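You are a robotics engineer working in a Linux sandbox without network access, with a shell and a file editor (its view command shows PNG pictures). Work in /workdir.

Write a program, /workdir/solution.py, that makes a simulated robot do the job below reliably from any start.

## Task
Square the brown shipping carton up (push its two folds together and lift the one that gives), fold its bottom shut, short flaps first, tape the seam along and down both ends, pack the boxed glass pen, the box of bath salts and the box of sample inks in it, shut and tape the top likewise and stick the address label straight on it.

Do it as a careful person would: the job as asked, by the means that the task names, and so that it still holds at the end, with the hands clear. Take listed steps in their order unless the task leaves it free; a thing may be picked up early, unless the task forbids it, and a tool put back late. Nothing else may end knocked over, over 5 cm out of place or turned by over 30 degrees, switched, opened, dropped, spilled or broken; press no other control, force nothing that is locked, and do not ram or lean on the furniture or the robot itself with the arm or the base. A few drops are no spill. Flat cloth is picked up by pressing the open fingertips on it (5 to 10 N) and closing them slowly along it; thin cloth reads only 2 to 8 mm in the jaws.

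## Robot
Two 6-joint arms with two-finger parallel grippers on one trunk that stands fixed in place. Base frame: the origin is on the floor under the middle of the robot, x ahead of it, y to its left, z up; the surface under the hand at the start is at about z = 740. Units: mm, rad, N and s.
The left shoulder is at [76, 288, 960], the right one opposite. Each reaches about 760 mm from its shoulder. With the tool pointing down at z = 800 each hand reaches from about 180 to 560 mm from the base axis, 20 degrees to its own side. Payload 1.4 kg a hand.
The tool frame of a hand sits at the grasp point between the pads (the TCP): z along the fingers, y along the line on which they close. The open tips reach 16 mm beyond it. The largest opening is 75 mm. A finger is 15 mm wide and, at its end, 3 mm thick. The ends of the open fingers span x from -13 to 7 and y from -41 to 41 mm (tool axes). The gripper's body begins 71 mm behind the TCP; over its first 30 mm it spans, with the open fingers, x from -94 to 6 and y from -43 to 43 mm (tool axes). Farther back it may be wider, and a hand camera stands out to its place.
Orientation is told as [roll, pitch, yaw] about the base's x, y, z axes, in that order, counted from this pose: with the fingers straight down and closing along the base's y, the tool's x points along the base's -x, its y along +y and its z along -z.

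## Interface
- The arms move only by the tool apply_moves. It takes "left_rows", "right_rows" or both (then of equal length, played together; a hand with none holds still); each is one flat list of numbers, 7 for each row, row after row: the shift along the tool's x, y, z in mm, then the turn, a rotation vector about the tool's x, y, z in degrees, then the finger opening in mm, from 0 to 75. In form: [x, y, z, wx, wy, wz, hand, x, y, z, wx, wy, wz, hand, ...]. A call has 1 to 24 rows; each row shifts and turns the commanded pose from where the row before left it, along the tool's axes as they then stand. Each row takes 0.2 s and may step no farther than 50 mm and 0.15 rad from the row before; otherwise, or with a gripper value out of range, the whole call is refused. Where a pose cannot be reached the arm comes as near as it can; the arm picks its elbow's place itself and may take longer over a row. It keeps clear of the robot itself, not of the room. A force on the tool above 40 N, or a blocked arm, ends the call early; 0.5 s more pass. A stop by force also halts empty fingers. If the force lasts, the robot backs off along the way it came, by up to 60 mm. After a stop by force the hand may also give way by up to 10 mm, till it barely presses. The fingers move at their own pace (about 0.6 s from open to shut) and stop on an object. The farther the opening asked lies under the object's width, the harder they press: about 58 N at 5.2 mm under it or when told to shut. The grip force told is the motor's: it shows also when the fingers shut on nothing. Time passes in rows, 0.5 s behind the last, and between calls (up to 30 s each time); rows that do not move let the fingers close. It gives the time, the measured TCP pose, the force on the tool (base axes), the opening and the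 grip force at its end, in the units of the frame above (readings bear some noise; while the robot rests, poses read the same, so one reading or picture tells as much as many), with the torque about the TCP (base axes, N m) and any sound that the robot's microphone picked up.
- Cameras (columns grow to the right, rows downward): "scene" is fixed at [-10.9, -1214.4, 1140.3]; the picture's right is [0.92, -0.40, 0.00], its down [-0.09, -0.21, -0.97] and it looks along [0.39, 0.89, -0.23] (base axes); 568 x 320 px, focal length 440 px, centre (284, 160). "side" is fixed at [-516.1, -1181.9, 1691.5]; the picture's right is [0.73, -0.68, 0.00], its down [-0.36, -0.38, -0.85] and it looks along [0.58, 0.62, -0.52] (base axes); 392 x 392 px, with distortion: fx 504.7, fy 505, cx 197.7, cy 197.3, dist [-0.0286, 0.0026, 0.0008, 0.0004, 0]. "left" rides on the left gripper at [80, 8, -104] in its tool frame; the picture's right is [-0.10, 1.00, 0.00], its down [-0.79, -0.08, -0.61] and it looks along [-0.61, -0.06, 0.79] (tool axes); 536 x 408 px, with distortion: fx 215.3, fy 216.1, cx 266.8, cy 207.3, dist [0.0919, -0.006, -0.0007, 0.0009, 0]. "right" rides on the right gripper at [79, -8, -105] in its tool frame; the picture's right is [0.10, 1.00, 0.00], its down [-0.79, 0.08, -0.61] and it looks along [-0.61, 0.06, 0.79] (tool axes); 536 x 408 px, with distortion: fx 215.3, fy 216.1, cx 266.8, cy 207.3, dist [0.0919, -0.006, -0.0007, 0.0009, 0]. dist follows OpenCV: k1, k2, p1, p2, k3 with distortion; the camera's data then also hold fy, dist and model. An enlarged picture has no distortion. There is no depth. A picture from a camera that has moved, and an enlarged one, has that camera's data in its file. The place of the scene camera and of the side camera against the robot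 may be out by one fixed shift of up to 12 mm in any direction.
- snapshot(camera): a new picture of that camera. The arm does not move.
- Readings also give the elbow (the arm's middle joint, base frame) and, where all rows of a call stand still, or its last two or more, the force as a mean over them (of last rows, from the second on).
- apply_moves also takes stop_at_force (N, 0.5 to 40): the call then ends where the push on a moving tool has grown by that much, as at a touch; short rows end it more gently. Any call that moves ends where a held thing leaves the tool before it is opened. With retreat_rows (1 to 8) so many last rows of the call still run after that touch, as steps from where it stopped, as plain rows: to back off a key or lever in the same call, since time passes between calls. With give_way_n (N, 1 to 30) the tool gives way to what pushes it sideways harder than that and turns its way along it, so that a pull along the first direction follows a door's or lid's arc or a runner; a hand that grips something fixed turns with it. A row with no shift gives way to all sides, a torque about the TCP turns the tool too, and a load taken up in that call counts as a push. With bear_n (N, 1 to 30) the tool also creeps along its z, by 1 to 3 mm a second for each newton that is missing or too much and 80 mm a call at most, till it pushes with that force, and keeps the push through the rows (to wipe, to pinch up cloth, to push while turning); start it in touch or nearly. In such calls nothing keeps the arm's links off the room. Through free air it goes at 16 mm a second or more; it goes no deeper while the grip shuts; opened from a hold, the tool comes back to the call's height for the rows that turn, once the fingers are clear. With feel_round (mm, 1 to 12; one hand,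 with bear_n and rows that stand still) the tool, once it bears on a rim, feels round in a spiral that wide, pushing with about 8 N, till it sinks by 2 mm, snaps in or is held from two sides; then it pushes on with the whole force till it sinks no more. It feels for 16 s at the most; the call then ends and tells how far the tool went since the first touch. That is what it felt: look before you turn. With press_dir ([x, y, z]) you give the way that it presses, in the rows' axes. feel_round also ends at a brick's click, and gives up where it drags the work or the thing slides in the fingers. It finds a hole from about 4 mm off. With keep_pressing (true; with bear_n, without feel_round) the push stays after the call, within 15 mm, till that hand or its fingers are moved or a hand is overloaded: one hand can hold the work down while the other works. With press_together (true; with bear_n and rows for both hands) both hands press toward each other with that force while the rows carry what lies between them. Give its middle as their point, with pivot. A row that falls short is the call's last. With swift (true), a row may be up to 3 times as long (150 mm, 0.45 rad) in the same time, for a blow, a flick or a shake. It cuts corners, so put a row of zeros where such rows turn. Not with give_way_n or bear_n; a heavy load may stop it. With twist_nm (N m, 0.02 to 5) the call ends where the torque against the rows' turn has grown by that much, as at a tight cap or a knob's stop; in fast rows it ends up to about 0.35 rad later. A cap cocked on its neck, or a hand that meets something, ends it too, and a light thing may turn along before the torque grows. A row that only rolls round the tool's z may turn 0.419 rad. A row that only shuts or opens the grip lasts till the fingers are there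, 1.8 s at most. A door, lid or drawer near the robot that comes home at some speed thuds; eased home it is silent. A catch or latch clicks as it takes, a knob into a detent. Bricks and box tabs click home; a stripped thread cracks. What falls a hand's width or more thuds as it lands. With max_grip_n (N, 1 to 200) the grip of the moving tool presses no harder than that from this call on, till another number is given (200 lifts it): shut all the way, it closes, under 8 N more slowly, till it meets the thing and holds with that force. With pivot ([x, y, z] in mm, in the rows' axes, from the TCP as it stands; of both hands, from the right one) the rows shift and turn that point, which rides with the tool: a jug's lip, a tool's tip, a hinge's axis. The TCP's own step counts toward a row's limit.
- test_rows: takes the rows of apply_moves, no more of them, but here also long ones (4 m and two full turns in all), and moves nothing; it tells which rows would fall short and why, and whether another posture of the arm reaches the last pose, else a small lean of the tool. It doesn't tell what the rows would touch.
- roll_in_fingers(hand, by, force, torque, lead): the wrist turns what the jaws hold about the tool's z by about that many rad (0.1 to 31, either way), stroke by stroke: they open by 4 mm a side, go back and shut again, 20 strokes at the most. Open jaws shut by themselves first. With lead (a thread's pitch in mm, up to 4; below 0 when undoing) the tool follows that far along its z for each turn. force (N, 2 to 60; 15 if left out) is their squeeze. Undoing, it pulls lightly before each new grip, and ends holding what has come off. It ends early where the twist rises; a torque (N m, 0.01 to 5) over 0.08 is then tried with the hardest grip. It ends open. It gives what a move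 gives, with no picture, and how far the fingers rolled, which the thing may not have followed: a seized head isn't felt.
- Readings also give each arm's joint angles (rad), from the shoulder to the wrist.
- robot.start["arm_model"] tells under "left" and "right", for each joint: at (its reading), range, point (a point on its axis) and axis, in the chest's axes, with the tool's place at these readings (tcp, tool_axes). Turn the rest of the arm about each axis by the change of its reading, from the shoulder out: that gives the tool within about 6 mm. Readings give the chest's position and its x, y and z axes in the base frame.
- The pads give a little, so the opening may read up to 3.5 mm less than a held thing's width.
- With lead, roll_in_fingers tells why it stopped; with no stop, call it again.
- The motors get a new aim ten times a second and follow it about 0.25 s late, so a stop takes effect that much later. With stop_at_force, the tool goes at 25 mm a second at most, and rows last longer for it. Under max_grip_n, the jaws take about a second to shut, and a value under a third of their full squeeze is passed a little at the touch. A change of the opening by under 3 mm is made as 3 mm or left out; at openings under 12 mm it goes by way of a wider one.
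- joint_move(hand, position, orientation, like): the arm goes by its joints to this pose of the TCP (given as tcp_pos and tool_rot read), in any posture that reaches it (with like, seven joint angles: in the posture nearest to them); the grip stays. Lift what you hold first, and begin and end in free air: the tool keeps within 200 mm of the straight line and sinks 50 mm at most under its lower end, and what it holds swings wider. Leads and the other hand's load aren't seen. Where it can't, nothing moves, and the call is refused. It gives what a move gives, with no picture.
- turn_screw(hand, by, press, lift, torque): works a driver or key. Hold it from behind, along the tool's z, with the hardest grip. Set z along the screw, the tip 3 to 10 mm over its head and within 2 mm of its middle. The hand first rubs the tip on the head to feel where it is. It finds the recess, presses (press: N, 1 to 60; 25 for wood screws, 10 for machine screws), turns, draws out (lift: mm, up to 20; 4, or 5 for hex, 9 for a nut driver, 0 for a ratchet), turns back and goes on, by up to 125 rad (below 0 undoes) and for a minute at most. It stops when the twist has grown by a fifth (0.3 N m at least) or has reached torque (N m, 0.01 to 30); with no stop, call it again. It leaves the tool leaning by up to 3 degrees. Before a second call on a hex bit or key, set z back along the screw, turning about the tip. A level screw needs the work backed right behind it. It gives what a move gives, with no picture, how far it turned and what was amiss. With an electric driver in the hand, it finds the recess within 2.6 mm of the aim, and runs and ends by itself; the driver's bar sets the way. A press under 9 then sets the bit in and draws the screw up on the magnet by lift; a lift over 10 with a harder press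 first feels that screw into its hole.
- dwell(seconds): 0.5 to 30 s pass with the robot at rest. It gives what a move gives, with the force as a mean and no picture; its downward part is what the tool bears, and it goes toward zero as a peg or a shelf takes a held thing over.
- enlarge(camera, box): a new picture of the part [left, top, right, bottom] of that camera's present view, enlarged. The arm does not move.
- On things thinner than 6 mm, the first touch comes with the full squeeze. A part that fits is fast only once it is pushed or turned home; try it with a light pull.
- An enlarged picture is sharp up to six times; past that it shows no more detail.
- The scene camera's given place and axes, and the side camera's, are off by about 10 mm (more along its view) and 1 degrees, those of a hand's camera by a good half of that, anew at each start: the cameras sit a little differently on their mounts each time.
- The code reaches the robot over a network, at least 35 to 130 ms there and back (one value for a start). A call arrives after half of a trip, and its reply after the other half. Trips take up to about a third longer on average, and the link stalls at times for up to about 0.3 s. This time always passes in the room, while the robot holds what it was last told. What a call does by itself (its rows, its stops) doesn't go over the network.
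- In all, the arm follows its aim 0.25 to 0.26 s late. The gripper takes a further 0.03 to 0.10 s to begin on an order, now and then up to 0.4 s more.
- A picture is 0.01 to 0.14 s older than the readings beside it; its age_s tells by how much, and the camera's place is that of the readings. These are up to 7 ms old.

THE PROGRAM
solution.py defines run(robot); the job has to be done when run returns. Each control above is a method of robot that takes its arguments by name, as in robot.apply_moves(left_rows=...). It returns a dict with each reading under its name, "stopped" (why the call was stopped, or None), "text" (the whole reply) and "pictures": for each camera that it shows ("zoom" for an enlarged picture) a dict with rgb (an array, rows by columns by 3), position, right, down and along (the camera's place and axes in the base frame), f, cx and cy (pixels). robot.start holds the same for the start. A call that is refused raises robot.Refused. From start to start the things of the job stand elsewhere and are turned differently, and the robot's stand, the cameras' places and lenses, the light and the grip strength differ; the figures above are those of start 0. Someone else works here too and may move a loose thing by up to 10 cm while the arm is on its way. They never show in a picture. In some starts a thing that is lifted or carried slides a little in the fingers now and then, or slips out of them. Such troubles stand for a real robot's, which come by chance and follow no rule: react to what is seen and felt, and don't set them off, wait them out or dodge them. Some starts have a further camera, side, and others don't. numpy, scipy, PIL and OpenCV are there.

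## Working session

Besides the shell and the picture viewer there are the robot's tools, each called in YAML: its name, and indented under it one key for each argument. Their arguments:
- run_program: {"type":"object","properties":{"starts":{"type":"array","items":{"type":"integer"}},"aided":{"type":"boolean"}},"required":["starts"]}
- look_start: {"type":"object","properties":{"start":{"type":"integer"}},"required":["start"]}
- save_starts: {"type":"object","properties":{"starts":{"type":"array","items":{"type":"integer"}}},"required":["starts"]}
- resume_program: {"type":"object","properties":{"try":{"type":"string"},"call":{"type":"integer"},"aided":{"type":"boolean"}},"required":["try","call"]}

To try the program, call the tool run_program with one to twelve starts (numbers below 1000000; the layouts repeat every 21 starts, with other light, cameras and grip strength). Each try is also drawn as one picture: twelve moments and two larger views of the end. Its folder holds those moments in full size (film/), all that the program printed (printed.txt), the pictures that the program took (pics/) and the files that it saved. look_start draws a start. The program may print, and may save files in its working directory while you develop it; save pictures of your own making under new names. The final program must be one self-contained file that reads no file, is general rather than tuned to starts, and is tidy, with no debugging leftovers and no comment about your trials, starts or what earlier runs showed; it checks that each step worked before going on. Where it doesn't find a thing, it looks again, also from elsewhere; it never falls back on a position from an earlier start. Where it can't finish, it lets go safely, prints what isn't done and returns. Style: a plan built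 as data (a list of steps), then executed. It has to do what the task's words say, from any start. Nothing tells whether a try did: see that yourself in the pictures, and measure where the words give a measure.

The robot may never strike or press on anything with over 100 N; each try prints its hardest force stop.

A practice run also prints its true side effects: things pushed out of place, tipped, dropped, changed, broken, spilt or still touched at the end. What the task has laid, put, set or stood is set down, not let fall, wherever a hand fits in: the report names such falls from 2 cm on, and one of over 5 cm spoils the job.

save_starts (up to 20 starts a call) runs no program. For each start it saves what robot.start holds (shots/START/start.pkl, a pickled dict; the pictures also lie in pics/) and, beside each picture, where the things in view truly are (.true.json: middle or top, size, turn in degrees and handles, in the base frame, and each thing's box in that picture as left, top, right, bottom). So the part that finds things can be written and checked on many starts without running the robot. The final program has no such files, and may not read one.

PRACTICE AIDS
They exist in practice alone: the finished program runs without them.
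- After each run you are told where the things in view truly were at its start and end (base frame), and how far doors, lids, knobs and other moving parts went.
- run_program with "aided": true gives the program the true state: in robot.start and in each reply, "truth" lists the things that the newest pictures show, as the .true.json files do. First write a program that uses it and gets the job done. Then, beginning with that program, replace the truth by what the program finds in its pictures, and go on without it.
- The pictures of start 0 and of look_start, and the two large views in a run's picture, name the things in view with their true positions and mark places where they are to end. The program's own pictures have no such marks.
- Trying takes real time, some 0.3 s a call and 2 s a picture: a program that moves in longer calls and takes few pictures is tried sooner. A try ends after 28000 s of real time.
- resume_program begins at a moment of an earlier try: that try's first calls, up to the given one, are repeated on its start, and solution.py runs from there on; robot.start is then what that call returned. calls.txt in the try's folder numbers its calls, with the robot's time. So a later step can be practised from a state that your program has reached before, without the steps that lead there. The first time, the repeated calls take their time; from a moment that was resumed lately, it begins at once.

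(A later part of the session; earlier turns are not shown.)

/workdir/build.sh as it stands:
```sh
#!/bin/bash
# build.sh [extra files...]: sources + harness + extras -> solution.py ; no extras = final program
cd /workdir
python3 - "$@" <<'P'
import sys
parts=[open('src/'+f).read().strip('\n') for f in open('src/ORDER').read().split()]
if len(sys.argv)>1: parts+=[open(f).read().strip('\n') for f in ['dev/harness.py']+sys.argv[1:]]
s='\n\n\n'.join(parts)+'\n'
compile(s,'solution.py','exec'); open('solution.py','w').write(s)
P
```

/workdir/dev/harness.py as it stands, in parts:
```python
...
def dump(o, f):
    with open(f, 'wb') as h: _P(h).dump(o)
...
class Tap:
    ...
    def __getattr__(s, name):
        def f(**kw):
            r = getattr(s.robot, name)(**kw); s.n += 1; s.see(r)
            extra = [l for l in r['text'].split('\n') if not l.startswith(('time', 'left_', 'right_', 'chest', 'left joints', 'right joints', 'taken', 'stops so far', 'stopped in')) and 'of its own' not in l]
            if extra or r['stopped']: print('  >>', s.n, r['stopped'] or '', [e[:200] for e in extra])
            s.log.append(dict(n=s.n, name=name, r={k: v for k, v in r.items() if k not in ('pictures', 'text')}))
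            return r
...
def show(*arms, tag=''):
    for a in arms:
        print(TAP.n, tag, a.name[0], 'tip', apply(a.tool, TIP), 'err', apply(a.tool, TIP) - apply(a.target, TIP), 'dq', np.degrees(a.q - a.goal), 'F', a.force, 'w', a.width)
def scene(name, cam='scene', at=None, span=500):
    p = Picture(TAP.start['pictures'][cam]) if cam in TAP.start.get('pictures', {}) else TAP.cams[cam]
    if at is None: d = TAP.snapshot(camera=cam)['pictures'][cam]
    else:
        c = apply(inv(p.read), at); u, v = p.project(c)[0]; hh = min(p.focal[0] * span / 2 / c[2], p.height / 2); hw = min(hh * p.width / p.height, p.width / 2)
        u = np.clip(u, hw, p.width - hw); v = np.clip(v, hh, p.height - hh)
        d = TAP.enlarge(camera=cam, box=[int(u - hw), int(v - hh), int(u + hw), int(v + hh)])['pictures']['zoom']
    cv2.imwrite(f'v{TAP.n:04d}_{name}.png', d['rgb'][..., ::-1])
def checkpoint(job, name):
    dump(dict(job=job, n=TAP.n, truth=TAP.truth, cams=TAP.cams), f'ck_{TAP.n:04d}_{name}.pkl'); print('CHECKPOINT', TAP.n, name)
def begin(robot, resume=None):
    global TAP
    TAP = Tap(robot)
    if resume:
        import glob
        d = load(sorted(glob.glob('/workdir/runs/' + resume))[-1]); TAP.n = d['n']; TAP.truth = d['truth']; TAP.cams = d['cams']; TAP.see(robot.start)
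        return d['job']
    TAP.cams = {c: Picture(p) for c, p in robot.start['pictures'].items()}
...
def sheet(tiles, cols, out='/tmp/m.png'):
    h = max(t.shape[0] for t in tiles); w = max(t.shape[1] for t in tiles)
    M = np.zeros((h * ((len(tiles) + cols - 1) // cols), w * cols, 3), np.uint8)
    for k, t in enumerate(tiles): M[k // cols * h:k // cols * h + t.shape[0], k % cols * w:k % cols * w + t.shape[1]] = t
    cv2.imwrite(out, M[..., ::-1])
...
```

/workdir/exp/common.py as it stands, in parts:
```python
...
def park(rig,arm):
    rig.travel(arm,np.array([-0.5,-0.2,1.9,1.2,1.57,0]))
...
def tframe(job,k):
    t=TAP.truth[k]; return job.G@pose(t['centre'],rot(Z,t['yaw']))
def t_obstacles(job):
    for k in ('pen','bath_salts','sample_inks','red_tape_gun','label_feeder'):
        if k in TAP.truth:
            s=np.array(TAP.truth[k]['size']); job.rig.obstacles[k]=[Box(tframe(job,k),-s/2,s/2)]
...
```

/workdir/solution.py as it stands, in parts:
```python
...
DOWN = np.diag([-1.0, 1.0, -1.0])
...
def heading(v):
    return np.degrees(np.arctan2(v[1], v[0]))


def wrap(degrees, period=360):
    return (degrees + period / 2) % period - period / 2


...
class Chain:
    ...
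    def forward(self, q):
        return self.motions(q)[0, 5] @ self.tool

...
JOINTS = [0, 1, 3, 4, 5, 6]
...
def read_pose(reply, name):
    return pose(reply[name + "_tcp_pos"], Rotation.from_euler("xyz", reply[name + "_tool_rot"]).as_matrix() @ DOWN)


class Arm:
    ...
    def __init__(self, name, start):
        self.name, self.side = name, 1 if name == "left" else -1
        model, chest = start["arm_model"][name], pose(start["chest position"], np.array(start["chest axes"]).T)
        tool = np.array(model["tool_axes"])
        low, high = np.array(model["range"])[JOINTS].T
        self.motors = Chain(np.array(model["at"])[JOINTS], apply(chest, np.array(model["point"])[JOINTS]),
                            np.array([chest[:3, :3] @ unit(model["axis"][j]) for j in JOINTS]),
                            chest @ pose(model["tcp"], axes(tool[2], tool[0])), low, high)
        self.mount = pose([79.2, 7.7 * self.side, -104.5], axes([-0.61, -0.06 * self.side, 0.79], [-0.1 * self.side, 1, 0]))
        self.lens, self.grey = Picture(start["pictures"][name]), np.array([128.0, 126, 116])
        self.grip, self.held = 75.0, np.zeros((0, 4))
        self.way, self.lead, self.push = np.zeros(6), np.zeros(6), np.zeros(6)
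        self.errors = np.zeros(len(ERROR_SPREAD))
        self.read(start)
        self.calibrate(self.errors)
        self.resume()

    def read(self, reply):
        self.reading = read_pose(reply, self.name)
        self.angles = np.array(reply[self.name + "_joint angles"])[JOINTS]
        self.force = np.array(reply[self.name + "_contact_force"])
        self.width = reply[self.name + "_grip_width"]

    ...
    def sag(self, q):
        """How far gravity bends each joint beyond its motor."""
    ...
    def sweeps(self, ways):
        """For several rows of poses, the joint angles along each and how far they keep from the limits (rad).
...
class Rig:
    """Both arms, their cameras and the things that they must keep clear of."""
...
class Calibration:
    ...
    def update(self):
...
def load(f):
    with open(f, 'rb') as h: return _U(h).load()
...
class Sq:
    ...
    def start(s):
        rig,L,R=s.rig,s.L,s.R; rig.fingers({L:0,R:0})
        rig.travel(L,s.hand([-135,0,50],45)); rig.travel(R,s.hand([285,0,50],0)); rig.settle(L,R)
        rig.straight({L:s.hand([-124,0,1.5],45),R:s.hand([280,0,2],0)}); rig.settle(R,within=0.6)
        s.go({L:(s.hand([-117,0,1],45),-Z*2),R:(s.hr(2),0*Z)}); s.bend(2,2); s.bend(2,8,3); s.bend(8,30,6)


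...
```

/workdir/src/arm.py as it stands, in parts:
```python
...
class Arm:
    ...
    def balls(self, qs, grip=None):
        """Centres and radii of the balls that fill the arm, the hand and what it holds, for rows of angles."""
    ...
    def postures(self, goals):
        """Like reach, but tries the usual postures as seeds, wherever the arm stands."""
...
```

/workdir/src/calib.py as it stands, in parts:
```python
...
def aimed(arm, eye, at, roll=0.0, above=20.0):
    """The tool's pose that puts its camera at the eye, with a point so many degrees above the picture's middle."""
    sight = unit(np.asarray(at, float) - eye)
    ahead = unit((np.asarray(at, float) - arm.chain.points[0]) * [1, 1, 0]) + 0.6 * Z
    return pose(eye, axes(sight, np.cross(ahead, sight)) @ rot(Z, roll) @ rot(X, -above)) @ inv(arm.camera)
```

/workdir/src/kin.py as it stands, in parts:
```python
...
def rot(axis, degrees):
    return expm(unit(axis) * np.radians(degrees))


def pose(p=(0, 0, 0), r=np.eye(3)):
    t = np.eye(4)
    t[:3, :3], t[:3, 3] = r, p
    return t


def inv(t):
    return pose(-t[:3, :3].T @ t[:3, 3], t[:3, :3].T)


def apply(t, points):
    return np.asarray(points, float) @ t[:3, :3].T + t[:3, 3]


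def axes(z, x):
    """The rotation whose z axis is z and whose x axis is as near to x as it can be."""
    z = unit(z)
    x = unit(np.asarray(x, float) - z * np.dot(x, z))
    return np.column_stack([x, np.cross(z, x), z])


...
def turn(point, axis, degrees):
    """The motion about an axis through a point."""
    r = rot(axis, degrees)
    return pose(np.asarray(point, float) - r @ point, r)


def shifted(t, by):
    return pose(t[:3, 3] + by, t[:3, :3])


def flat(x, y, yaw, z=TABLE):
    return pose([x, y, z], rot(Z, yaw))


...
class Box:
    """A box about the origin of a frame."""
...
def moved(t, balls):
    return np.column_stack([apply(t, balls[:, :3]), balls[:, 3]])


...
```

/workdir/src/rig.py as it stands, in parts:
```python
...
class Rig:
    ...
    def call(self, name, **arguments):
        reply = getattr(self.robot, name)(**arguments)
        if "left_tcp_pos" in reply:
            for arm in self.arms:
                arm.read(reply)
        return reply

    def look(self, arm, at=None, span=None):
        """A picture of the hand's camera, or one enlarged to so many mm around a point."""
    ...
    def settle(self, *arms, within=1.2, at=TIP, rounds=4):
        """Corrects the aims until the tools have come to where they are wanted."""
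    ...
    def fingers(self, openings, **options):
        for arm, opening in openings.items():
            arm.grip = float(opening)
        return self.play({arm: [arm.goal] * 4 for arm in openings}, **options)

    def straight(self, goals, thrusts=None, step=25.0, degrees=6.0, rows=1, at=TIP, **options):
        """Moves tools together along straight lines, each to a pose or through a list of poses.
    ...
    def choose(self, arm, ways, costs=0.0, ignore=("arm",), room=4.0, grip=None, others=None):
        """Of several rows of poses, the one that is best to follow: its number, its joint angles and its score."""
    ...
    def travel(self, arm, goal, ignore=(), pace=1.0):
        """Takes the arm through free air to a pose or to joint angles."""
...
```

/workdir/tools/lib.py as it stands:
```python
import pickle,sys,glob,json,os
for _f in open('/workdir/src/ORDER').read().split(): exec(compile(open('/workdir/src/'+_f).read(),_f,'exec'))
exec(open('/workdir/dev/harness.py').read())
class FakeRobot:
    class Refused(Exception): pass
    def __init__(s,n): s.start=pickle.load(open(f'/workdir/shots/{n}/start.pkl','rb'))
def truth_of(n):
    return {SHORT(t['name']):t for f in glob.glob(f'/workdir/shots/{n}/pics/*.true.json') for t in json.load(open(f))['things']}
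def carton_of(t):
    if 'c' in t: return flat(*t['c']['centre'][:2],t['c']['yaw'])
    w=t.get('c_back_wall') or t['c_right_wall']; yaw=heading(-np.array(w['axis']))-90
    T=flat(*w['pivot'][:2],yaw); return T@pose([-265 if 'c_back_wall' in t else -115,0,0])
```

View /tmp/m.png

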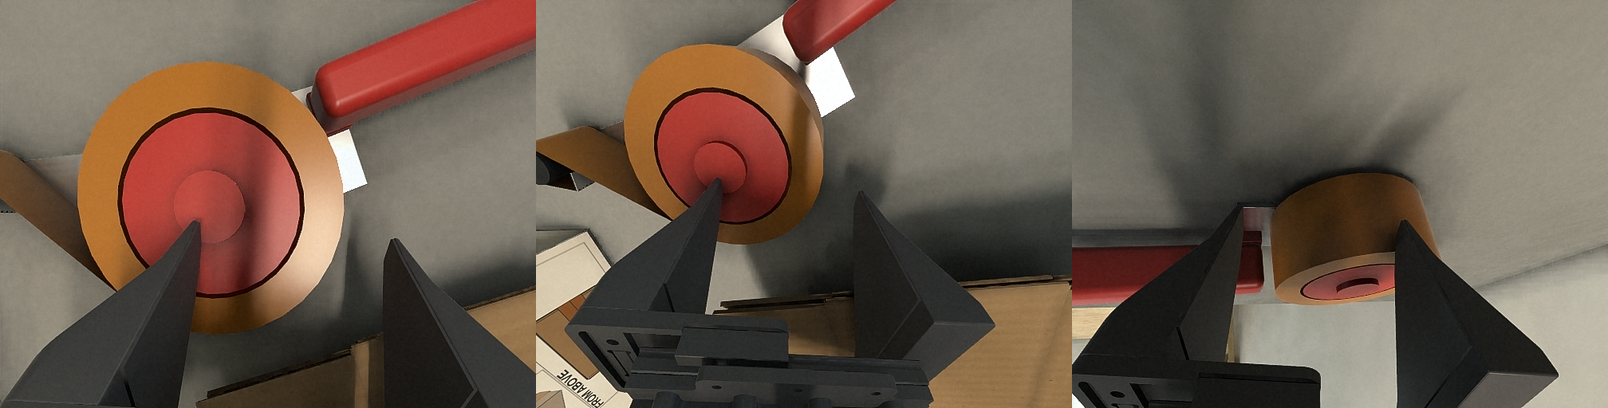

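```bash
cd /workdir && cat > exp/e7.py <<'E'
def run(robot):
    job=begin(robot,'009*/ck_0090*'); rig=job.rig; L,R=rig.arms
    for a in rig.arms: a.thrust=np.zeros(3)
    def above():
        F=tframe(job,'red_tape_gun'); rig.obstacles.pop('red_tape_gun',None)
        gs=[pose([-42,-17,-9],rot(Y,t)@axes(-Z,X*s)) for s in (1,-1) for t in (0,)]
        ways=[[shifted(F@g,Z*100),F@g] for g in gs]
        i,q,sc=rig.choose(R,ways,ignore=('arm','table')); print('grasp',i,sc,np.degrees(q)); t_obstacles(job); rig.travel(R,q[0]); return F,gs[i],ways[i]
    rig.fingers({R:75}); F,g,w=above(); rig.call('dwell',seconds=8); rig.look(R); print(TAP.truth['red_tape_gun']); F,g,w=above()
    pics=[]
    for eye,at in (((130,-40,150),(130,-40,0)),((140,-50,100),(140,-50,0)),((40,-20,200),(40,-20,0)),((-80,-17,160),(-80,-17,0))):
        opts=[(r,ab) for r in range(-150,181,30) for ab in (10,20,30,36)]
        k,q,sc=rig.choose(R,[[aimed(R,apply(F,eye),apply(F,at),r,ab)] for r,ab in opts],np.array([ab/10 for r,ab in opts]),room=6)
        print(eye,k is not None and opts[k])
        if k is None: continue
        rig.travel(R,q[0]); pics.append(rig.look(R,apply(F,at),110 if at[0]>100 else 200))
    F,g,w=above(); rig.settle(R); rig.straight({R:w[1]}); rig.settle(R); rig.fingers({R:0}); rig.fingers({R:0}); show(R)
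    del rig.obstacles['red_tape_gun']; job.g=g
    rig.straight({R:w[0]}); show(R); print(TAP.truth['red_tape_gun'])
    R.held=moved(inv(g),Box(np.eye(4),[-153,-62,-29],[153,62,29]).balls(25))
    T=pose([480,-30,930],np.column_stack([rot(X,30)@-Y,rot(X,30)@Z,-X]))
    for yaw in (0,15,30,45):
        q,ok=R.postures(turn(T[:3,3],Z,yaw)@T@g); print(yaw,ok,np.degrees(q))
    T=turn(T[:3,3],Z,30)@T
    rig.travel(R,T@g); show(R); rig.settle(R); show(R); print(np.degrees(R.lead),TAP.truth['red_tape_gun'])
    scene('held',at=T[:3,3],span=500)
    print(TAP.truth.keys())
    dump(dict(pics=pics,G=F),'gun.pkl'); checkpoint(job,'gun')
E
./build.sh exp/common.py exp/e7.py
```

```text
(no output)
```

resume_program:
  try: "009_start4"
  call: 90
  aided: true

```text
start 4: the program crashed; ended at 175 s after 1 calls; force stops 0; side effects: none; picture: runs/017_start4/film.png
truly, at the start (base frame, mm): brown shipping carton middle [353.0, -154.0, 742.0], turned -77.0 degrees; boxed glass pen middle [313.0, 116.0, 756.0], turned 73.0 degrees; brown shipping carton inside top [305.0, -165.0, 818.0], turned -77.0 degrees; box of bath salts middle [478.0, 219.0, 760.0], turned -14.0 degrees; box of sample inks middle [436.0, 91.0, 762.0], turned -161.0 degrees; address label middle [581.0, 65.0, 815.0], turned -85.0 degrees; brown shipping carton left wall middle [344.0, -115.0, 748.0], turned to 2.0 degrees (shut 90.0, open 0.0); brown shipping carton front bottom flap middle [262.0, -175.0, 742.0], turned to 0.0 degrees (shut 90.0, open 0.0); brown shipping carton back wall middle [386.0, -301.0, 751.0], turned to 178.0 degrees (shut 90.0, open 0.0); brown shipping carton left bottom flap middle [257.0, -135.0, 748.0], turned to 0.0 degrees (shut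 90.0, open 0.0); brown shipping carton back bottom flap middle [295.0, -321.0, 751.0], turned to 0.0 degrees (shut 90.0, open 0.0); brown shipping carton front top flap middle [445.0, -134.0, 742.0], turned to 0.0 degrees (shut 90.0, open 0.0); brown shipping carton left top flap middle [432.0, -95.0, 748.0], turned to 0.0 degrees (shut 90.0, open 0.0); brown shipping carton right wall middle [395.0, -340.0, 744.0], turned to 2.0 degrees (shut 90.0, open 0.0); brown shipping carton back top flap middle [478.0, -280.0, 751.0], turned to 0.0 degrees (shut 90.0, open 0.0); brown shipping carton right bottom flap middle [307.0, -359.0, 744.0], turned to -0.0 degrees (shut 90.0, open 0.0)
truly, at the end (base frame, mm): boxed glass pen middle [295.0, 322.0, 756.0], turned 79.0 degrees; brown shipping carton inside top [305.0, -165.0, 818.0], turned -77.0 degrees; box of bath salts middle [502.0, 368.0, 760.0], turned -1.0 degrees; box of sample inks middle [412.0, 321.0, 762.0], turned -151.0 degrees; address label middle [581.0, 65.0, 815.0], turned -85.0 degrees; brown shipping carton right bottom flap middle [307.0, -359.0, 744.0], turned to -0.0 degrees (shut 90.0, open 0.0); brown shipping carton back bottom flap middle [295.0, -321.0, 751.0], turned to 0.0 degrees (shut 90.0, open 0.0); brown shipping carton right wall middle [395.0, -340.0, 744.0], turned to 2.0 degrees (shut 90.0, open 0.0); brown shipping carton back wall middle [386.0, -301.0, 751.0], turned to 178.0 degrees (shut 90.0, open 0.0); brown shipping carton front bottom flap middle [262.0, -175.0, 742.0], turned to 0.0 degrees (shut 90.0, open 0.0); brown shipping carton right top flap middle [483.0, -320.0, 744.0], turned to -0.0 degrees (shut 90.0, open 0.0); brown shipping carton back top flap middle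 [478.0, -280.0, 751.0], turned to 0.0 degrees (shut 90.0, open 0.0); brown shipping carton left bottom flap middle [257.0, -135.0, 748.0], turned to 0.0 degrees (shut 90.0, open 0.0); red tape gun middle [532.0, -566.0, 769.0], turned 26.0 degrees; brown shipping carton left wall middle [344.0, -115.0, 748.0], turned to 2.0 degrees (shut 90.0, open 0.0); brown shipping carton front top flap middle [445.0, -134.0, 742.0], turned to 0.0 degrees (shut 90.0, open 0.0)
truly, parts that move: brown shipping carton left wall turns from 90 (shut) to 0 (open) degrees: 2 at the start, 2 to 2 on the way, 2 at the end; brown shipping carton front bottom flap turns from 90 (shut) to 0 (open) degrees: 0 at the start, 0 to 0 on the way, 0 at the end; brown shipping carton back wall turns from 90 (shut) to 0 (open) degrees: 178 at the start, 178 to 178 on the way, 178 at the end; brown shipping carton left bottom flap turns from 90 (shut) to 0 (open) degrees: 0 at the start, 0 to 0 on the way, 0 at the end; brown shipping carton back bottom flap turns from 90 (shut) to 0 (open) degrees: 0 at the start, 0 to 0 on the way, 0 at the end; brown shipping carton front top flap turns from 90 (shut) to 0 (open) degrees: 0 at the start, 0 to 0 on the way, 0 at the end; brown shipping carton left top flap turns from 90 (shut) to 0 (open) degrees: 0 at the start, 0 to 0 on the way, 0 at the end; brown shipping carton right wall turns from 90 (shut) to 0 (open) degrees: 2 at the start, 2 to 2 on the way, 2 at the end
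AttributeError: 'NoneType' object has no attribute 'degrees'

The above exception was the direct cause of the following exception:

Traceback (most recent call last):
  File "solution.py", line 1179, in run
    rig.fingers({R:75}); F,g,w=above(); rig.call('dwell',seconds=8); rig.look(R); print(TAP.truth['red_tape_gun']); F,g,w=above()
                               ~~~~~^^
  File "solution.py", line 1178, in above
    i,q,sc=rig.choose(R,ways,ignore=('arm','table')); print('grasp',i,sc,np.degrees(q)); t_obstacles(job); rig.travel(R,q[0]); return F,gs[i],ways[i]
                                                                         ~~~~~~~~~~^^^
TypeError: loop of ufunc does not support argument 0 of type NoneType which has no callable degrees method
```

```bash
cd /workdir && cat > tools/dry.py <<'E'
"""dry run of solution.py on an ideal robot: python3 tools/dry.py START [truth-checkpoint glob]"""
import sys,pickle,os,glob,time
import numpy as np
os.makedirs('/tmp/dry',exist_ok=True); os.chdir('/tmp/dry')
exec(compile(open('/workdir/solution.py').read(),'solution.py','exec'))
class Dry:
    class Refused(Exception): pass
    def __init__(s,n): s.start=pickle.load(open(f'/workdir/shots/{n}/start.pkl','rb')); s.start.pop('truth',None); s.t=0
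    def reply(s):
        r=dict(stopped=None,text='',time=s.t)
        for a in RIG[0].arms:
            m=a.goal-np.radians(a.errors[:6]); m=m-a.sag(m); T=a.motors.forward(m); j=np.zeros(7); j[JOINTS]=m
            r.update({a.name+'_tcp_pos':T[:3,3],a.name+'_tool_rot':Rotation.from_matrix(T[:3,:3]@DOWN.T).as_euler('xyz'),a.name+'_joint angles':j,a.name+'_contact_force':np.zeros(3),a.name+'_torque':np.zeros(3),a.name+'_grip_width':a.grip})
        return r
    def apply_moves(s,**k): s.t+=.5+.2*len(k.get('left_rows') or k.get('right_rows'))/7; return s.reply()
    def dwell(s,**k): return s.reply()
    def snapshot(s,camera): return dict(stopped=None,text='',pictures={camera:s.start['pictures'].get(camera,s.start['pictures']['scene'])})
    def enlarge(s,camera,box): return dict(stopped=None,text='',pictures={'zoom':s.start['pictures'].get(camera,s.start['pictures']['scene'])})
RIG=[]; _call=Rig.call
def call(self,*a,**k): RIG[:]=[self]; return _call(self,*a,**k)
Rig.call=call; DRY=True; t0=time.time(); d=Dry(int(sys.argv[1])); run(d); print('dry ok: robot s',round(d.t),'cpu s',round(time.time()-t0))
E
cat > /tmp/g.py <<'E'
exec(open('/workdir/tools/lib.py').read())
for n in range(20):
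    rig=Rig(FakeRobot(n)); R=rig.right; t=truth_of(n)
    if 'red_tape_gun' not in t: print(n,'-'); continue
    t=t['red_tape_gun']; F=pose(t['centre'],rot(Z,t['yaw'])); p=apply(F,[-42,-17,0]); d=p-[60,-300,0]; s=''
    for sg in (1,-1):
        for a in range(-45,46,15):
            g=pose([-42,-17,-9],rot(Y,a)@axes(-Z,X*sg)); q,sl=R.sweeps([[F@g,shifted(F@g,Z*70)]]); s+='#' if sl[0]>=0 else '.'
        s+=' '
    print(n,p[:2].round(),'r',round(np.hypot(*d[:2])),'az',round(heading(d)),'yaw',t['yaw'],'rel',round(wrap(t['yaw']-heading(d))),s)
E
python3 /tmp/g.py
```

```text
0 -
1 -
2 -
3 -
4 -
5 -
6 -
7 -
8 [ 468. -533.] r 470 az -30 yaw 3.0 rel 33 ....... ####... 
9 -
10 -
11 -
12 -
13 -
14 -
15 -
16 -
17 -
18 -
19 -
```

```bash
cd /workdir && cat tools/maps.py; python3 tools/maps.py; ls -la /tmp/*.png
```

```text
exec(open('/workdir/tools/lib.py').read())
tiles=[]
S=0.27
def P(p): return (int((450-p[1])*S*16),int((900-p[0])*S*16))
def rect(im,T,lo,hi,col,fill=True):
    c=apply(T,[[lo[0],lo[1],0],[hi[0],lo[1],0],[hi[0],hi[1],0],[lo[0],hi[1],0]]); pts=np.array([P(p) for p in c])
    cv2.fillPoly(im,[pts],col,cv2.LINE_AA,4) if fill else cv2.polylines(im,[pts],True,col,1,cv2.LINE_AA,4)
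for n in range(20):
    t=truth_of(n); im=np.full((int(900*S),int(1300*S),3),235,np.uint8)
    for x in range(0,900,100): cv2.line(im,P([x,450]),P([x,-850]),(205,205,205),1,8,4)
    for y in range(-800,450,100): cv2.line(im,P([0,y]),P([900,y]),(205,205,205) if y else (120,120,120),1,8,4)
    for y in (300,-300): cv2.circle(im,P([60,y]),12*16,(0,0,0),-1,8,4)
    T=carton_of(t); c=dict(centre=T[:3,3].round(),yaw=round(heading(T[:,0]))); rect(im,T,(-115,-131),(265,131),(200,150,90)); rect(im,T,(-115,-55),(115,55),(0,0,0),False)
    for k,col in (('pen',(130,40,170)),('bath_salts',(220,190,0)),('sample_inks',(0,150,150)),('label_feeder',(50,50,50)),('address_label',(255,255,255)),('red_tape_gun',(220,50,30))):
        if k in t: s=np.array(t[k]['size'])/2; rect(im,flat(*t[k]['centre'][:2],t[k]['yaw']),-s,s,col)
    st=FakeRobot(n).start
    for cam in ('scene','side','right'):
        if cam in st['pictures']:
            p=Picture(st['pictures'][cam]); r=p.rgb+4; m=(r[...,0]>2.0*r[...,1])&(r[...,0]>70)&(r[...,1]<1.5*r[...,2]); v,u=np.nonzero(m)
            if len(u):
                for q in p.on_plane(np.column_stack([u,v]),785):
                    if abs(q).max()<2000: cv2.circle(im,P(q),8,(220,50,30),-1,8,4)
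    cv2.putText(im,str(n),(4,16),0,.55,(0,0,0),2); im[-1]=0; im[:,-1]=0; tiles.append(im)
    g=t.get('red_tape_gun'); print(n,c['centre'][:2],c['yaw'],g and (g['centre'][:2],g['yaw']), t.get('address_label',{}).get('centre'), t.get('address_label',{}).get('yaw'))
sheet(tiles,4)
0 [ 401. -168.] -86 None [534.0, 62.0, 815.0] -78.0
1 [ 493. -267.] -90 None [650.0, 15.0, 815.0] -82.0
2 [ 435. -143.] -103 None [499.0, 68.0, 815.0] -99.0
3 [527. -77.] -97 None [657.0, 123.0, 815.0] -100.0
4 [ 353. -154.] -77 None [581.0, 65.0, 815.0] -85.0
5 [ 441. -193.] -90 None [646.0, -72.0, 815.0] -80.0
6 [ 482. -117.] -86 None [663.0, 167.0, 815.0] -115.0
7 [ 513. -252.] -68 None [616.0, -28.0, 815.0] -89.0
8 [ 441. -200.] -69 ([509.0, -514.0], 3.0) [606.0, 124.0, 815.0] -71.0
9 [ 539. -157.] -101 None [718.0, 73.0, 815.0] -112.0
10 [ 372. -196.] -72 None [510.0, 115.0, 815.0] -110.0
11 [ 471. -138.] -80 None [604.0, 197.0, 815.0] -94.0
12 [ 495. -206.] -93 None [593.0, 19.0, 815.0] -90.0
13 [ 452. -136.] -69 None [607.0, 122.0, 815.0] -85.0
14 [372. -91.] -76 None [527.0, 110.0, 815.0] -100.0
15 [ 307. -242.] -77 None [492.0, 17.0, 815.0] -91.0
16 [ 436. -198.] -100 None [620.0, 78.0, 815.0] -78.0
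17 [ 412. -225.] -85 None [586.0, -68.0, 815.0] -67.0
18 [ 475. -175.] -90 None [600.0, 70.0, 815.0] -90.0
19 [ 402. -219.] -105 None [500.0, 20.0, 815.0] -90.0
-rw-r--r-- 1 agent agent 368820 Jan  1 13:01 /tmp/m.png
```

View /tmp/m.png

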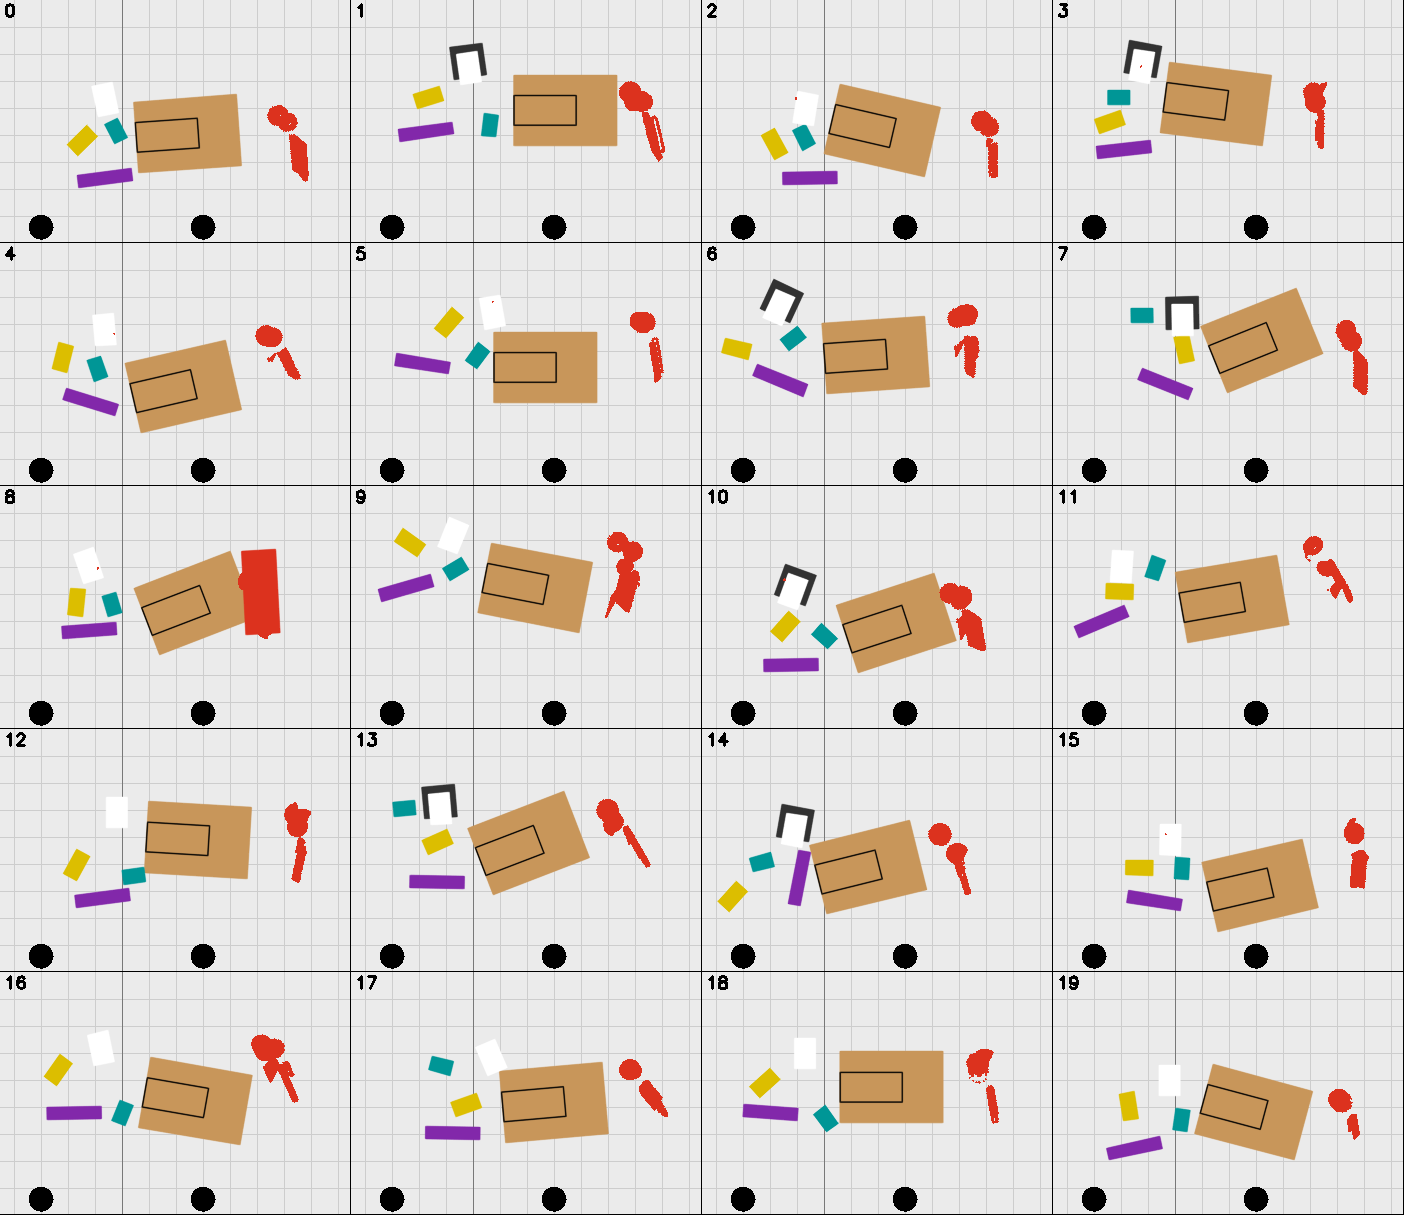

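```bash
cd /workdir && python3 - <<'E'
s=open('exp/e7.py').read()
s=s.replace("gs=[pose([-42,-17,-9],rot(Y,t)@axes(-Z,X*s)) for s in (1,-1) for t in (0,)]","gs=[pose([-42,-17,-7],rot(Y,-30)@DOWN)]").replace("shifted(F@g,Z*100)","shifted(F@g,Z*80)")
open('exp/e7.py','w').write(s)
E
./build.sh exp/common.py exp/e7.py && python3 tools/dry.py 4
```

```text
  >> 91  ['']
grasp 0 20.0 [[-37.   59.7  48.2  58.5  63.6 -60.6]
 [-37.1  64.7  57.   44.7  63.6 -60.7]]
  >> 92  ['']
  >> 93  ['']
  >> 94  ['']
{'name': 'red tape gun', 'centre': [532.0, -566.0, 769.0], 'size': [307.0, 125.0, 58.0], 'yaw': 26.0, 'tilt': 0, 'foot_top_z': [740.0, 798.0], 'handles': [[455.0, -622.0, 769.0]], 'n': 90}
grasp 0 20.0 [[-37.   59.7  48.2  58.5  63.6 -60.6]
 [-37.1  64.7  57.   44.7  63.6 -60.7]]
  >> 95  ['']
(130, -40, 150) False
(140, -50, 100) False
(40, -20, 200) (-120, 10)
  >> 96  ['']
  >> 97  ['']
(-80, -17, 160) (-120, 36)
  >> 98  ['']
  >> 99  ['']
grasp 0 20.0 [[-37.   59.7  48.2  58.5  63.6 -60.6]
 [-37.1  64.7  57.   44.7  63.6 -60.7]]
  >> 100  ['']
  >> 101  ['']
  >> 102  ['']
  >> 103  ['']
103  r tip [ 517.7 -586.2  748.2] err [0.7 0.6 0.6] dq [ 0.1 -0.  -0.   0.   0.  -0.1] F [0. 0. 0.] w 0.0
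  >> 104  ['']
104  r tip [ 517.4 -586.   827. ] err [ 0.4  0.9 -0.6] dq [ 0.1  0.   0.  -0.   0.  -0.1] F [0. 0. 0.] w 0.0
{'name': 'red tape gun', 'centre': [532.0, -566.0, 769.0], 'size': [307.0, 125.0, 58.0], 'yaw': 26.0, 'tilt': 0, 'foot_top_z': [740.0, 798.0], 'handles': [[455.0, -622.0, 769.0]], 'n': 90}
0 [False] [[ 52.8  36.5 104.1   4.7 161.6 115. ]]
15 [False] [[ 51.1  32.2 120.4 -32.1 149.1 115. ]]
30 [False] [[ 47.2  28.6 131.4 -49.5 131.8 115. ]]
45 [False] [[ 40.8  26.1 138.4 -58.3 111.5 115. ]]Traceback (most recent call last):
  File "/workdir/tools/dry.py", line 21, in <module>
    Rig.call=call; DRY=True; t0=time.time(); d=Dry(int(sys.argv[1])); run(d); print('dry ok: robot s',round(d.t),'cpu s',round(time.time()-t0))
                                                                      ~~~^^^
  File "solution.py", line 1195, in run
  File "solution.py", line 800, in travel
Trouble: a pose is out of the right arm's reach
```

```bash
cd /workdir && sed -i "s/if not l.startswith(('time'/if l and not l.startswith(('time'/" dev/harness.py && cat > exp/e7.py <<'E'
def peek(rig,arm,eye,at,span=None,room=6):
    opts=[(r,ab) for r in range(-150,181,30) for ab in (10,20,30,36)]
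    k,q,sc=rig.choose(arm,[[aimed(arm,eye,at,r,ab)] for r,ab in opts],np.array([ab/10 for r,ab in opts]),ignore=(),room=room)
    if k is None: print('no view',eye); return None
    rig.travel(arm,q[0]); return rig.look(arm,at,span) if span else rig.look(arm)
def run(robot):
    job=begin(robot,'009*/ck_0090*'); rig=job.rig; L,R=rig.arms
    for a in rig.arms: a.thrust=np.zeros(3)
    g=pose([-42,-17,-7],rot(Y,-30)@DOWN)
    def above():
        F=tframe(job,'red_tape_gun'); t_obstacles(job); w=[shifted(F@g,Z*60),F@g]
        rig.travel(R,w[0]); return F,w
    rig.fingers({R:75}); F,w=above(); rig.call('dwell',seconds=8); rig.look(R); print(TAP.truth['red_tape_gun']); F,w=above()
    rig.settle(R); rig.straight({R:w[1]}); rig.settle(R); rig.fingers({R:0}); rig.fingers({R:0}); show(R)
    del rig.obstacles['red_tape_gun']; job.g=g
    rig.straight({R:w[0]}); show(R); rig.look(R); print(TAP.truth['red_tape_gun'])
    R.held=moved(inv(g),Box(np.eye(4),[-153,-62,-29],[153,62,29]).balls(25))
    T=flat(380,-80,50,830)
    rig.travel(R,T@g); show(R); rig.settle(R); show(R); print(np.degrees(R.lead),TAP.truth['red_tape_gun']); pics=[]
    for eye,at,span in (((135,-40,170),(135,-40,0),110),((200,-20,130),(135,-40,0),110),((170,60,110),(135,-40,0),110),((100,30,220),(60,-10,0),260),((220,-100,100),(135,-40,0),110)):
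        p=peek(rig,L,apply(T,eye),apply(T,at),span)
        if p: pics.append(p)
    pics.append(rig.look(R)); park(rig,L)
    print(TAP.truth.keys(),TAP.truth['red_tape_gun'])
    dump(dict(pics=pics,G=T),'gun.pkl'); checkpoint(job,'gun')
E
./build.sh exp/common.py exp/e7.py && python3 tools/dry.py 4 2>&1 | tail -12 | cut -c1-200
```

```text
{'name': 'red tape gun', 'centre': [532.0, -566.0, 769.0], 'size': [307.0, 125.0, 58.0], 'yaw': 26.0, 'tilt': 0, 'foot_top_z': [740.0, 798.0], 'handles': [[455.0, -622.0, 769.0]], 'n': 90}
98  r tip [ 517.7 -586.1  748.2] err [0.7 0.7 0.6] dq [ 0.1 -0.  -0.   0.   0.   0.1] F [0. 0. 0.] w 0.0
99  r tip [ 517.3 -585.9  807. ] err [ 0.3  1.  -0.6] dq [ 0.1  0.   0.  -0.   0.   0.1] F [0. 0. 0.] w 0.0
{'name': 'red tape gun', 'centre': [532.0, -566.0, 769.0], 'size': [307.0, 125.0, 58.0], 'yaw': 26.0, 'tilt': 0, 'foot_top_z': [740.0, 798.0], 'handles': [[455.0, -622.0, 769.0]], 'n': 90}
101  r tip [ 371.  -118.2  808.6] err [ 0.4 -0.5 -0.1] dq [-0.1  0.  -0.   0.  -0.  -0.1] F [0. 0. 0.] w 0.0
101  r tip [ 371.  -118.2  808.6] err [ 0.4 -0.5 -0.1] dq [-0.1  0.  -0.   0.  -0.  -0.1] F [0. 0. 0.] w 0.0
[0. 0. 0. 0. 0. 0.] {'name': 'red tape gun', 'centre': [532.0, -566.0, 769.0], 'size': [307.0, 125.0, 58.0], 'yaw': 26.0, 'tilt': 0, 'foot_top_z': [740.0, 798.0], 'handles': [[455.0, -622.0, 769.0]], 
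no view [ 497.4   -2.3 1000. ]
no view [598.   24.3 930. ]
dict_keys(['c', 'pen', 'c_inside', 'bath_salts', 'sample_inks', 'address_label', 'c_left_wall', 'c_front_bottom', 'c_back_wall', 'c_left_bottom', 'c_back_bottom', 'c_front_top', 'c_left_top', 'c_right
CHECKPOINT 109 gun
dry ok: robot s 29 cpu s 1
```

resume_program:
  try: "009_start4"
  call: 90
  aided: true

```text
start 4: the program ran to its end; ended at 221 s after 26 calls; force stops 0; side effects: po gun is still touched; picture: runs/018_start4/film.png
truly, at the start (base frame, mm): brown shipping carton middle [353.0, -154.0, 742.0], turned -77.0 degrees; boxed glass pen middle [313.0, 116.0, 756.0], turned 73.0 degrees; brown shipping carton inside top [305.0, -165.0, 818.0], turned -77.0 degrees; box of bath salts middle [478.0, 219.0, 760.0], turned -14.0 degrees; box of sample inks middle [436.0, 91.0, 762.0], turned -161.0 degrees; address label middle [581.0, 65.0, 815.0], turned -85.0 degrees; brown shipping carton left wall middle [344.0, -115.0, 748.0], turned to 2.0 degrees (shut 90.0, open 0.0); brown shipping carton front bottom flap middle [262.0, -175.0, 742.0], turned to 0.0 degrees (shut 90.0, open 0.0); brown shipping carton back wall middle [386.0, -301.0, 751.0], turned to 178.0 degrees (shut 90.0, open 0.0); brown shipping carton left bottom flap middle [257.0, -135.0, 748.0], turned to 0.0 degrees (shut 90.0, open 0.0); brown shipping carton back bottom flap middle [295.0, -321.0, 751.0], turned to 0.0 degrees (shut 90.0, open 0.0); brown shipping carton front top flap middle [445.0, -134.0, 742.0], turned to 0.0 degrees (shut 90.0, open 0.0); brown shipping carton left top flap middle [432.0, -95.0, 748.0], turned to 0.0 degrees (shut 90.0, open 0.0); brown shipping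 carton right wall middle [395.0, -340.0, 744.0], turned to 2.0 degrees (shut 90.0, open 0.0); brown shipping carton back top flap middle [478.0, -280.0, 751.0], turned to 0.0 degrees (shut 90.0, open 0.0); brown shipping carton right bottom flap middle [307.0, -359.0, 744.0], turned to -0.0 degrees (shut 90.0, open 0.0)
truly, at the end (base frame, mm): brown shipping carton middle [353.0, -154.0, 742.0], turned -77.0 degrees; boxed glass pen middle [295.0, 322.0, 756.0], turned 79.0 degrees; brown shipping carton inside top [305.0, -165.0, 818.0], turned -77.0 degrees; box of bath salts middle [502.0, 368.0, 760.0], turned -1.0 degrees; box of sample inks middle [412.0, 321.0, 762.0], turned -151.0 degrees; address label middle [581.0, 65.0, 815.0], turned -85.0 degrees; red tape gun middle [381.0, -88.0, 833.0], turned 48.0 degrees; brown shipping carton left wall middle [344.0, -115.0, 748.0], turned to 2.0 degrees (shut 90.0, open 0.0); brown shipping carton left top flap middle [432.0, -95.0, 748.0], turned to 0.0 degrees (shut 90.0, open 0.0); brown shipping carton front top flap middle [445.0, -134.0, 742.0], turned to 0.0 degrees (shut 90.0, open 0.0); brown shipping carton left bottom flap middle [257.0, -135.0, 748.0], turned to 0.0 degrees (shut 90.0, open 0.0); brown shipping carton front bottom flap middle [262.0, -175.0, 742.0], turned to 0.0 degrees (shut 90.0, open 0.0); brown shipping carton back wall middle [386.0, -301.0, 751.0], turned to 178.0 degrees (shut 90.0, open 0.0); brown shipping carton back top flap middle [478.0, -280.0, 751.0], turned to 0.0 degrees (shut 90.0, open 0.0); brown shipping carton back bottom flap middle [295.0, -321.0, 751.0], turned to 0.0 degrees (shut 90.0, open 0.0); brown shipping carton right wall middle [395.0, -340.0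, 744.0], turned to 2.0 degrees (shut 90.0, open 0.0)
truly, parts that move: brown shipping carton left wall turns from 90 (shut) to 0 (open) degrees: 2 at the start, 2 to 2 on the way, 2 at the end; brown shipping carton front bottom flap turns from 90 (shut) to 0 (open) degrees: 0 at the start, 0 to 0 on the way, 0 at the end; brown shipping carton back wall turns from 90 (shut) to 0 (open) degrees: 178 at the start, 178 to 178 on the way, 178 at the end; brown shipping carton left bottom flap turns from 90 (shut) to 0 (open) degrees: 0 at the start, 0 to 0 on the way, 0 at the end; brown shipping carton back bottom flap turns from 90 (shut) to 0 (open) degrees: 0 at the start, 0 to 0 on the way, 0 at the end; brown shipping carton front top flap turns from 90 (shut) to 0 (open) degrees: 0 at the start, 0 to 0 on the way, 0 at the end; brown shipping carton left top flap turns from 90 (shut) to 0 (open) degrees: 0 at the start, 0 to 0 on the way, 0 at the end; brown shipping carton right wall turns from 90 (shut) to 0 (open) degrees: 2 at the start, 2 to 2 on the way, 2 at the end
{'name': 'red tape gun', 'centre': [532.0, -566.0, 769.0], 'size': [307.0, 125.0, 58.0], 'yaw': 26.0, 'tilt': 0, 'foot_top_z': [740.0, 798.0], 'handles': [[455.0, -622.0, 769.0]], 'n': 94}
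103  r tip [ 516.7 -584.7  745.8] err [-0.2  2.1 -1.9] dq [ 0.1 -0.2  0.9 -0.6 -0.3 -0.1] F [ 0.6 -1.8  0. ] w 22.0
104  r tip [ 505.3 -581.3  782.6] err [-11.7   5.5 -25. ] dq [ 0.   1.8  1.6 -0.1  1.  -0.2] F [-2.2  3.  -6.1] w 22.0
{'name': 'red tape gun', 'centre': [520.0, -560.0, 805.0], 'size': [307.0, 125.0, 58.0], 'yaw': 25.0, 'tilt': 4, 'foot_top_z': [766.0, 844.0], 'handles': [[443.0, -615.0, 809.0]], 'n': 105}
106  r tip [ 351.7 -130.3  795.8] err [-18.9 -12.7 -12.8] dq [ 0.1  0.6  1.1  3.   0.9 -0.6] F [ 4.9  1.6 -5.2] w 22.0
108  r tip [ 370.8 -117.7  809. ] err [ 0.2 -0.1  0.3] dq [-0.1 -0.   0.  -0.  -0.1  0.1] F [ 2.4  3.  -7.6] w 22.0
[-0.1 -1.1 -1.3 -3.3 -1.4  0.5] {'name': 'red tape gun', 'centre': [379.0, -88.0, 831.0], 'size': [307.0, 125.0, 58.0], 'yaw': 48.0, 'tilt': 1, 'foot_top_z': [799.0, 863.0], 'handles': [[330.0, -169.0, 833.0]], 'n': 108}
no view [ 497.4   -2.3 1000. ]
no view [598.   24.3 930. ]
dict_keys(['c', 'pen', 'c_inside', 'bath_salts', 'sample_inks', 'address_label', 'c_left_wall', 'c_front_bottom', 'c_back_wall', 'c_left_bottom', 'c_back_bottom', 'c_front_top', 'c_left_top', 'c_right_wall', 'c_back_top', 'c_right_bottom', 'c_right_top', 'red_tape_gun', 'label_feeder', 'leaflet']) {'name': 'red tape gun', 'centre': [381.0, -88.0, 833.0], 'size': [307.0, 125.0, 58.0], 'yaw': 48.0, 'tilt': 1, 'foot_top_z': [801.0, 864.0], 'handles': [[332.0, -169.0, 834.0]], 'n': 116}
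CHECKPOINT 116 gun
```

```bash
cd /workdir && cat > /tmp/g.py <<'E'
exec(open('/workdir/tools/lib.py').read())
d=load(glob.glob('/workdir/runs/018*/gun.pkl')[0]); P=d['pics']; print(len(P))
sheet([cv2.resize(np.clip(255*(p.rgb/255)**0.7,0,255).astype(np.uint8),None,fx=1.4,fy=1.4) for p in P],2)
E
python3 /tmp/g.py
```

```text
4
```

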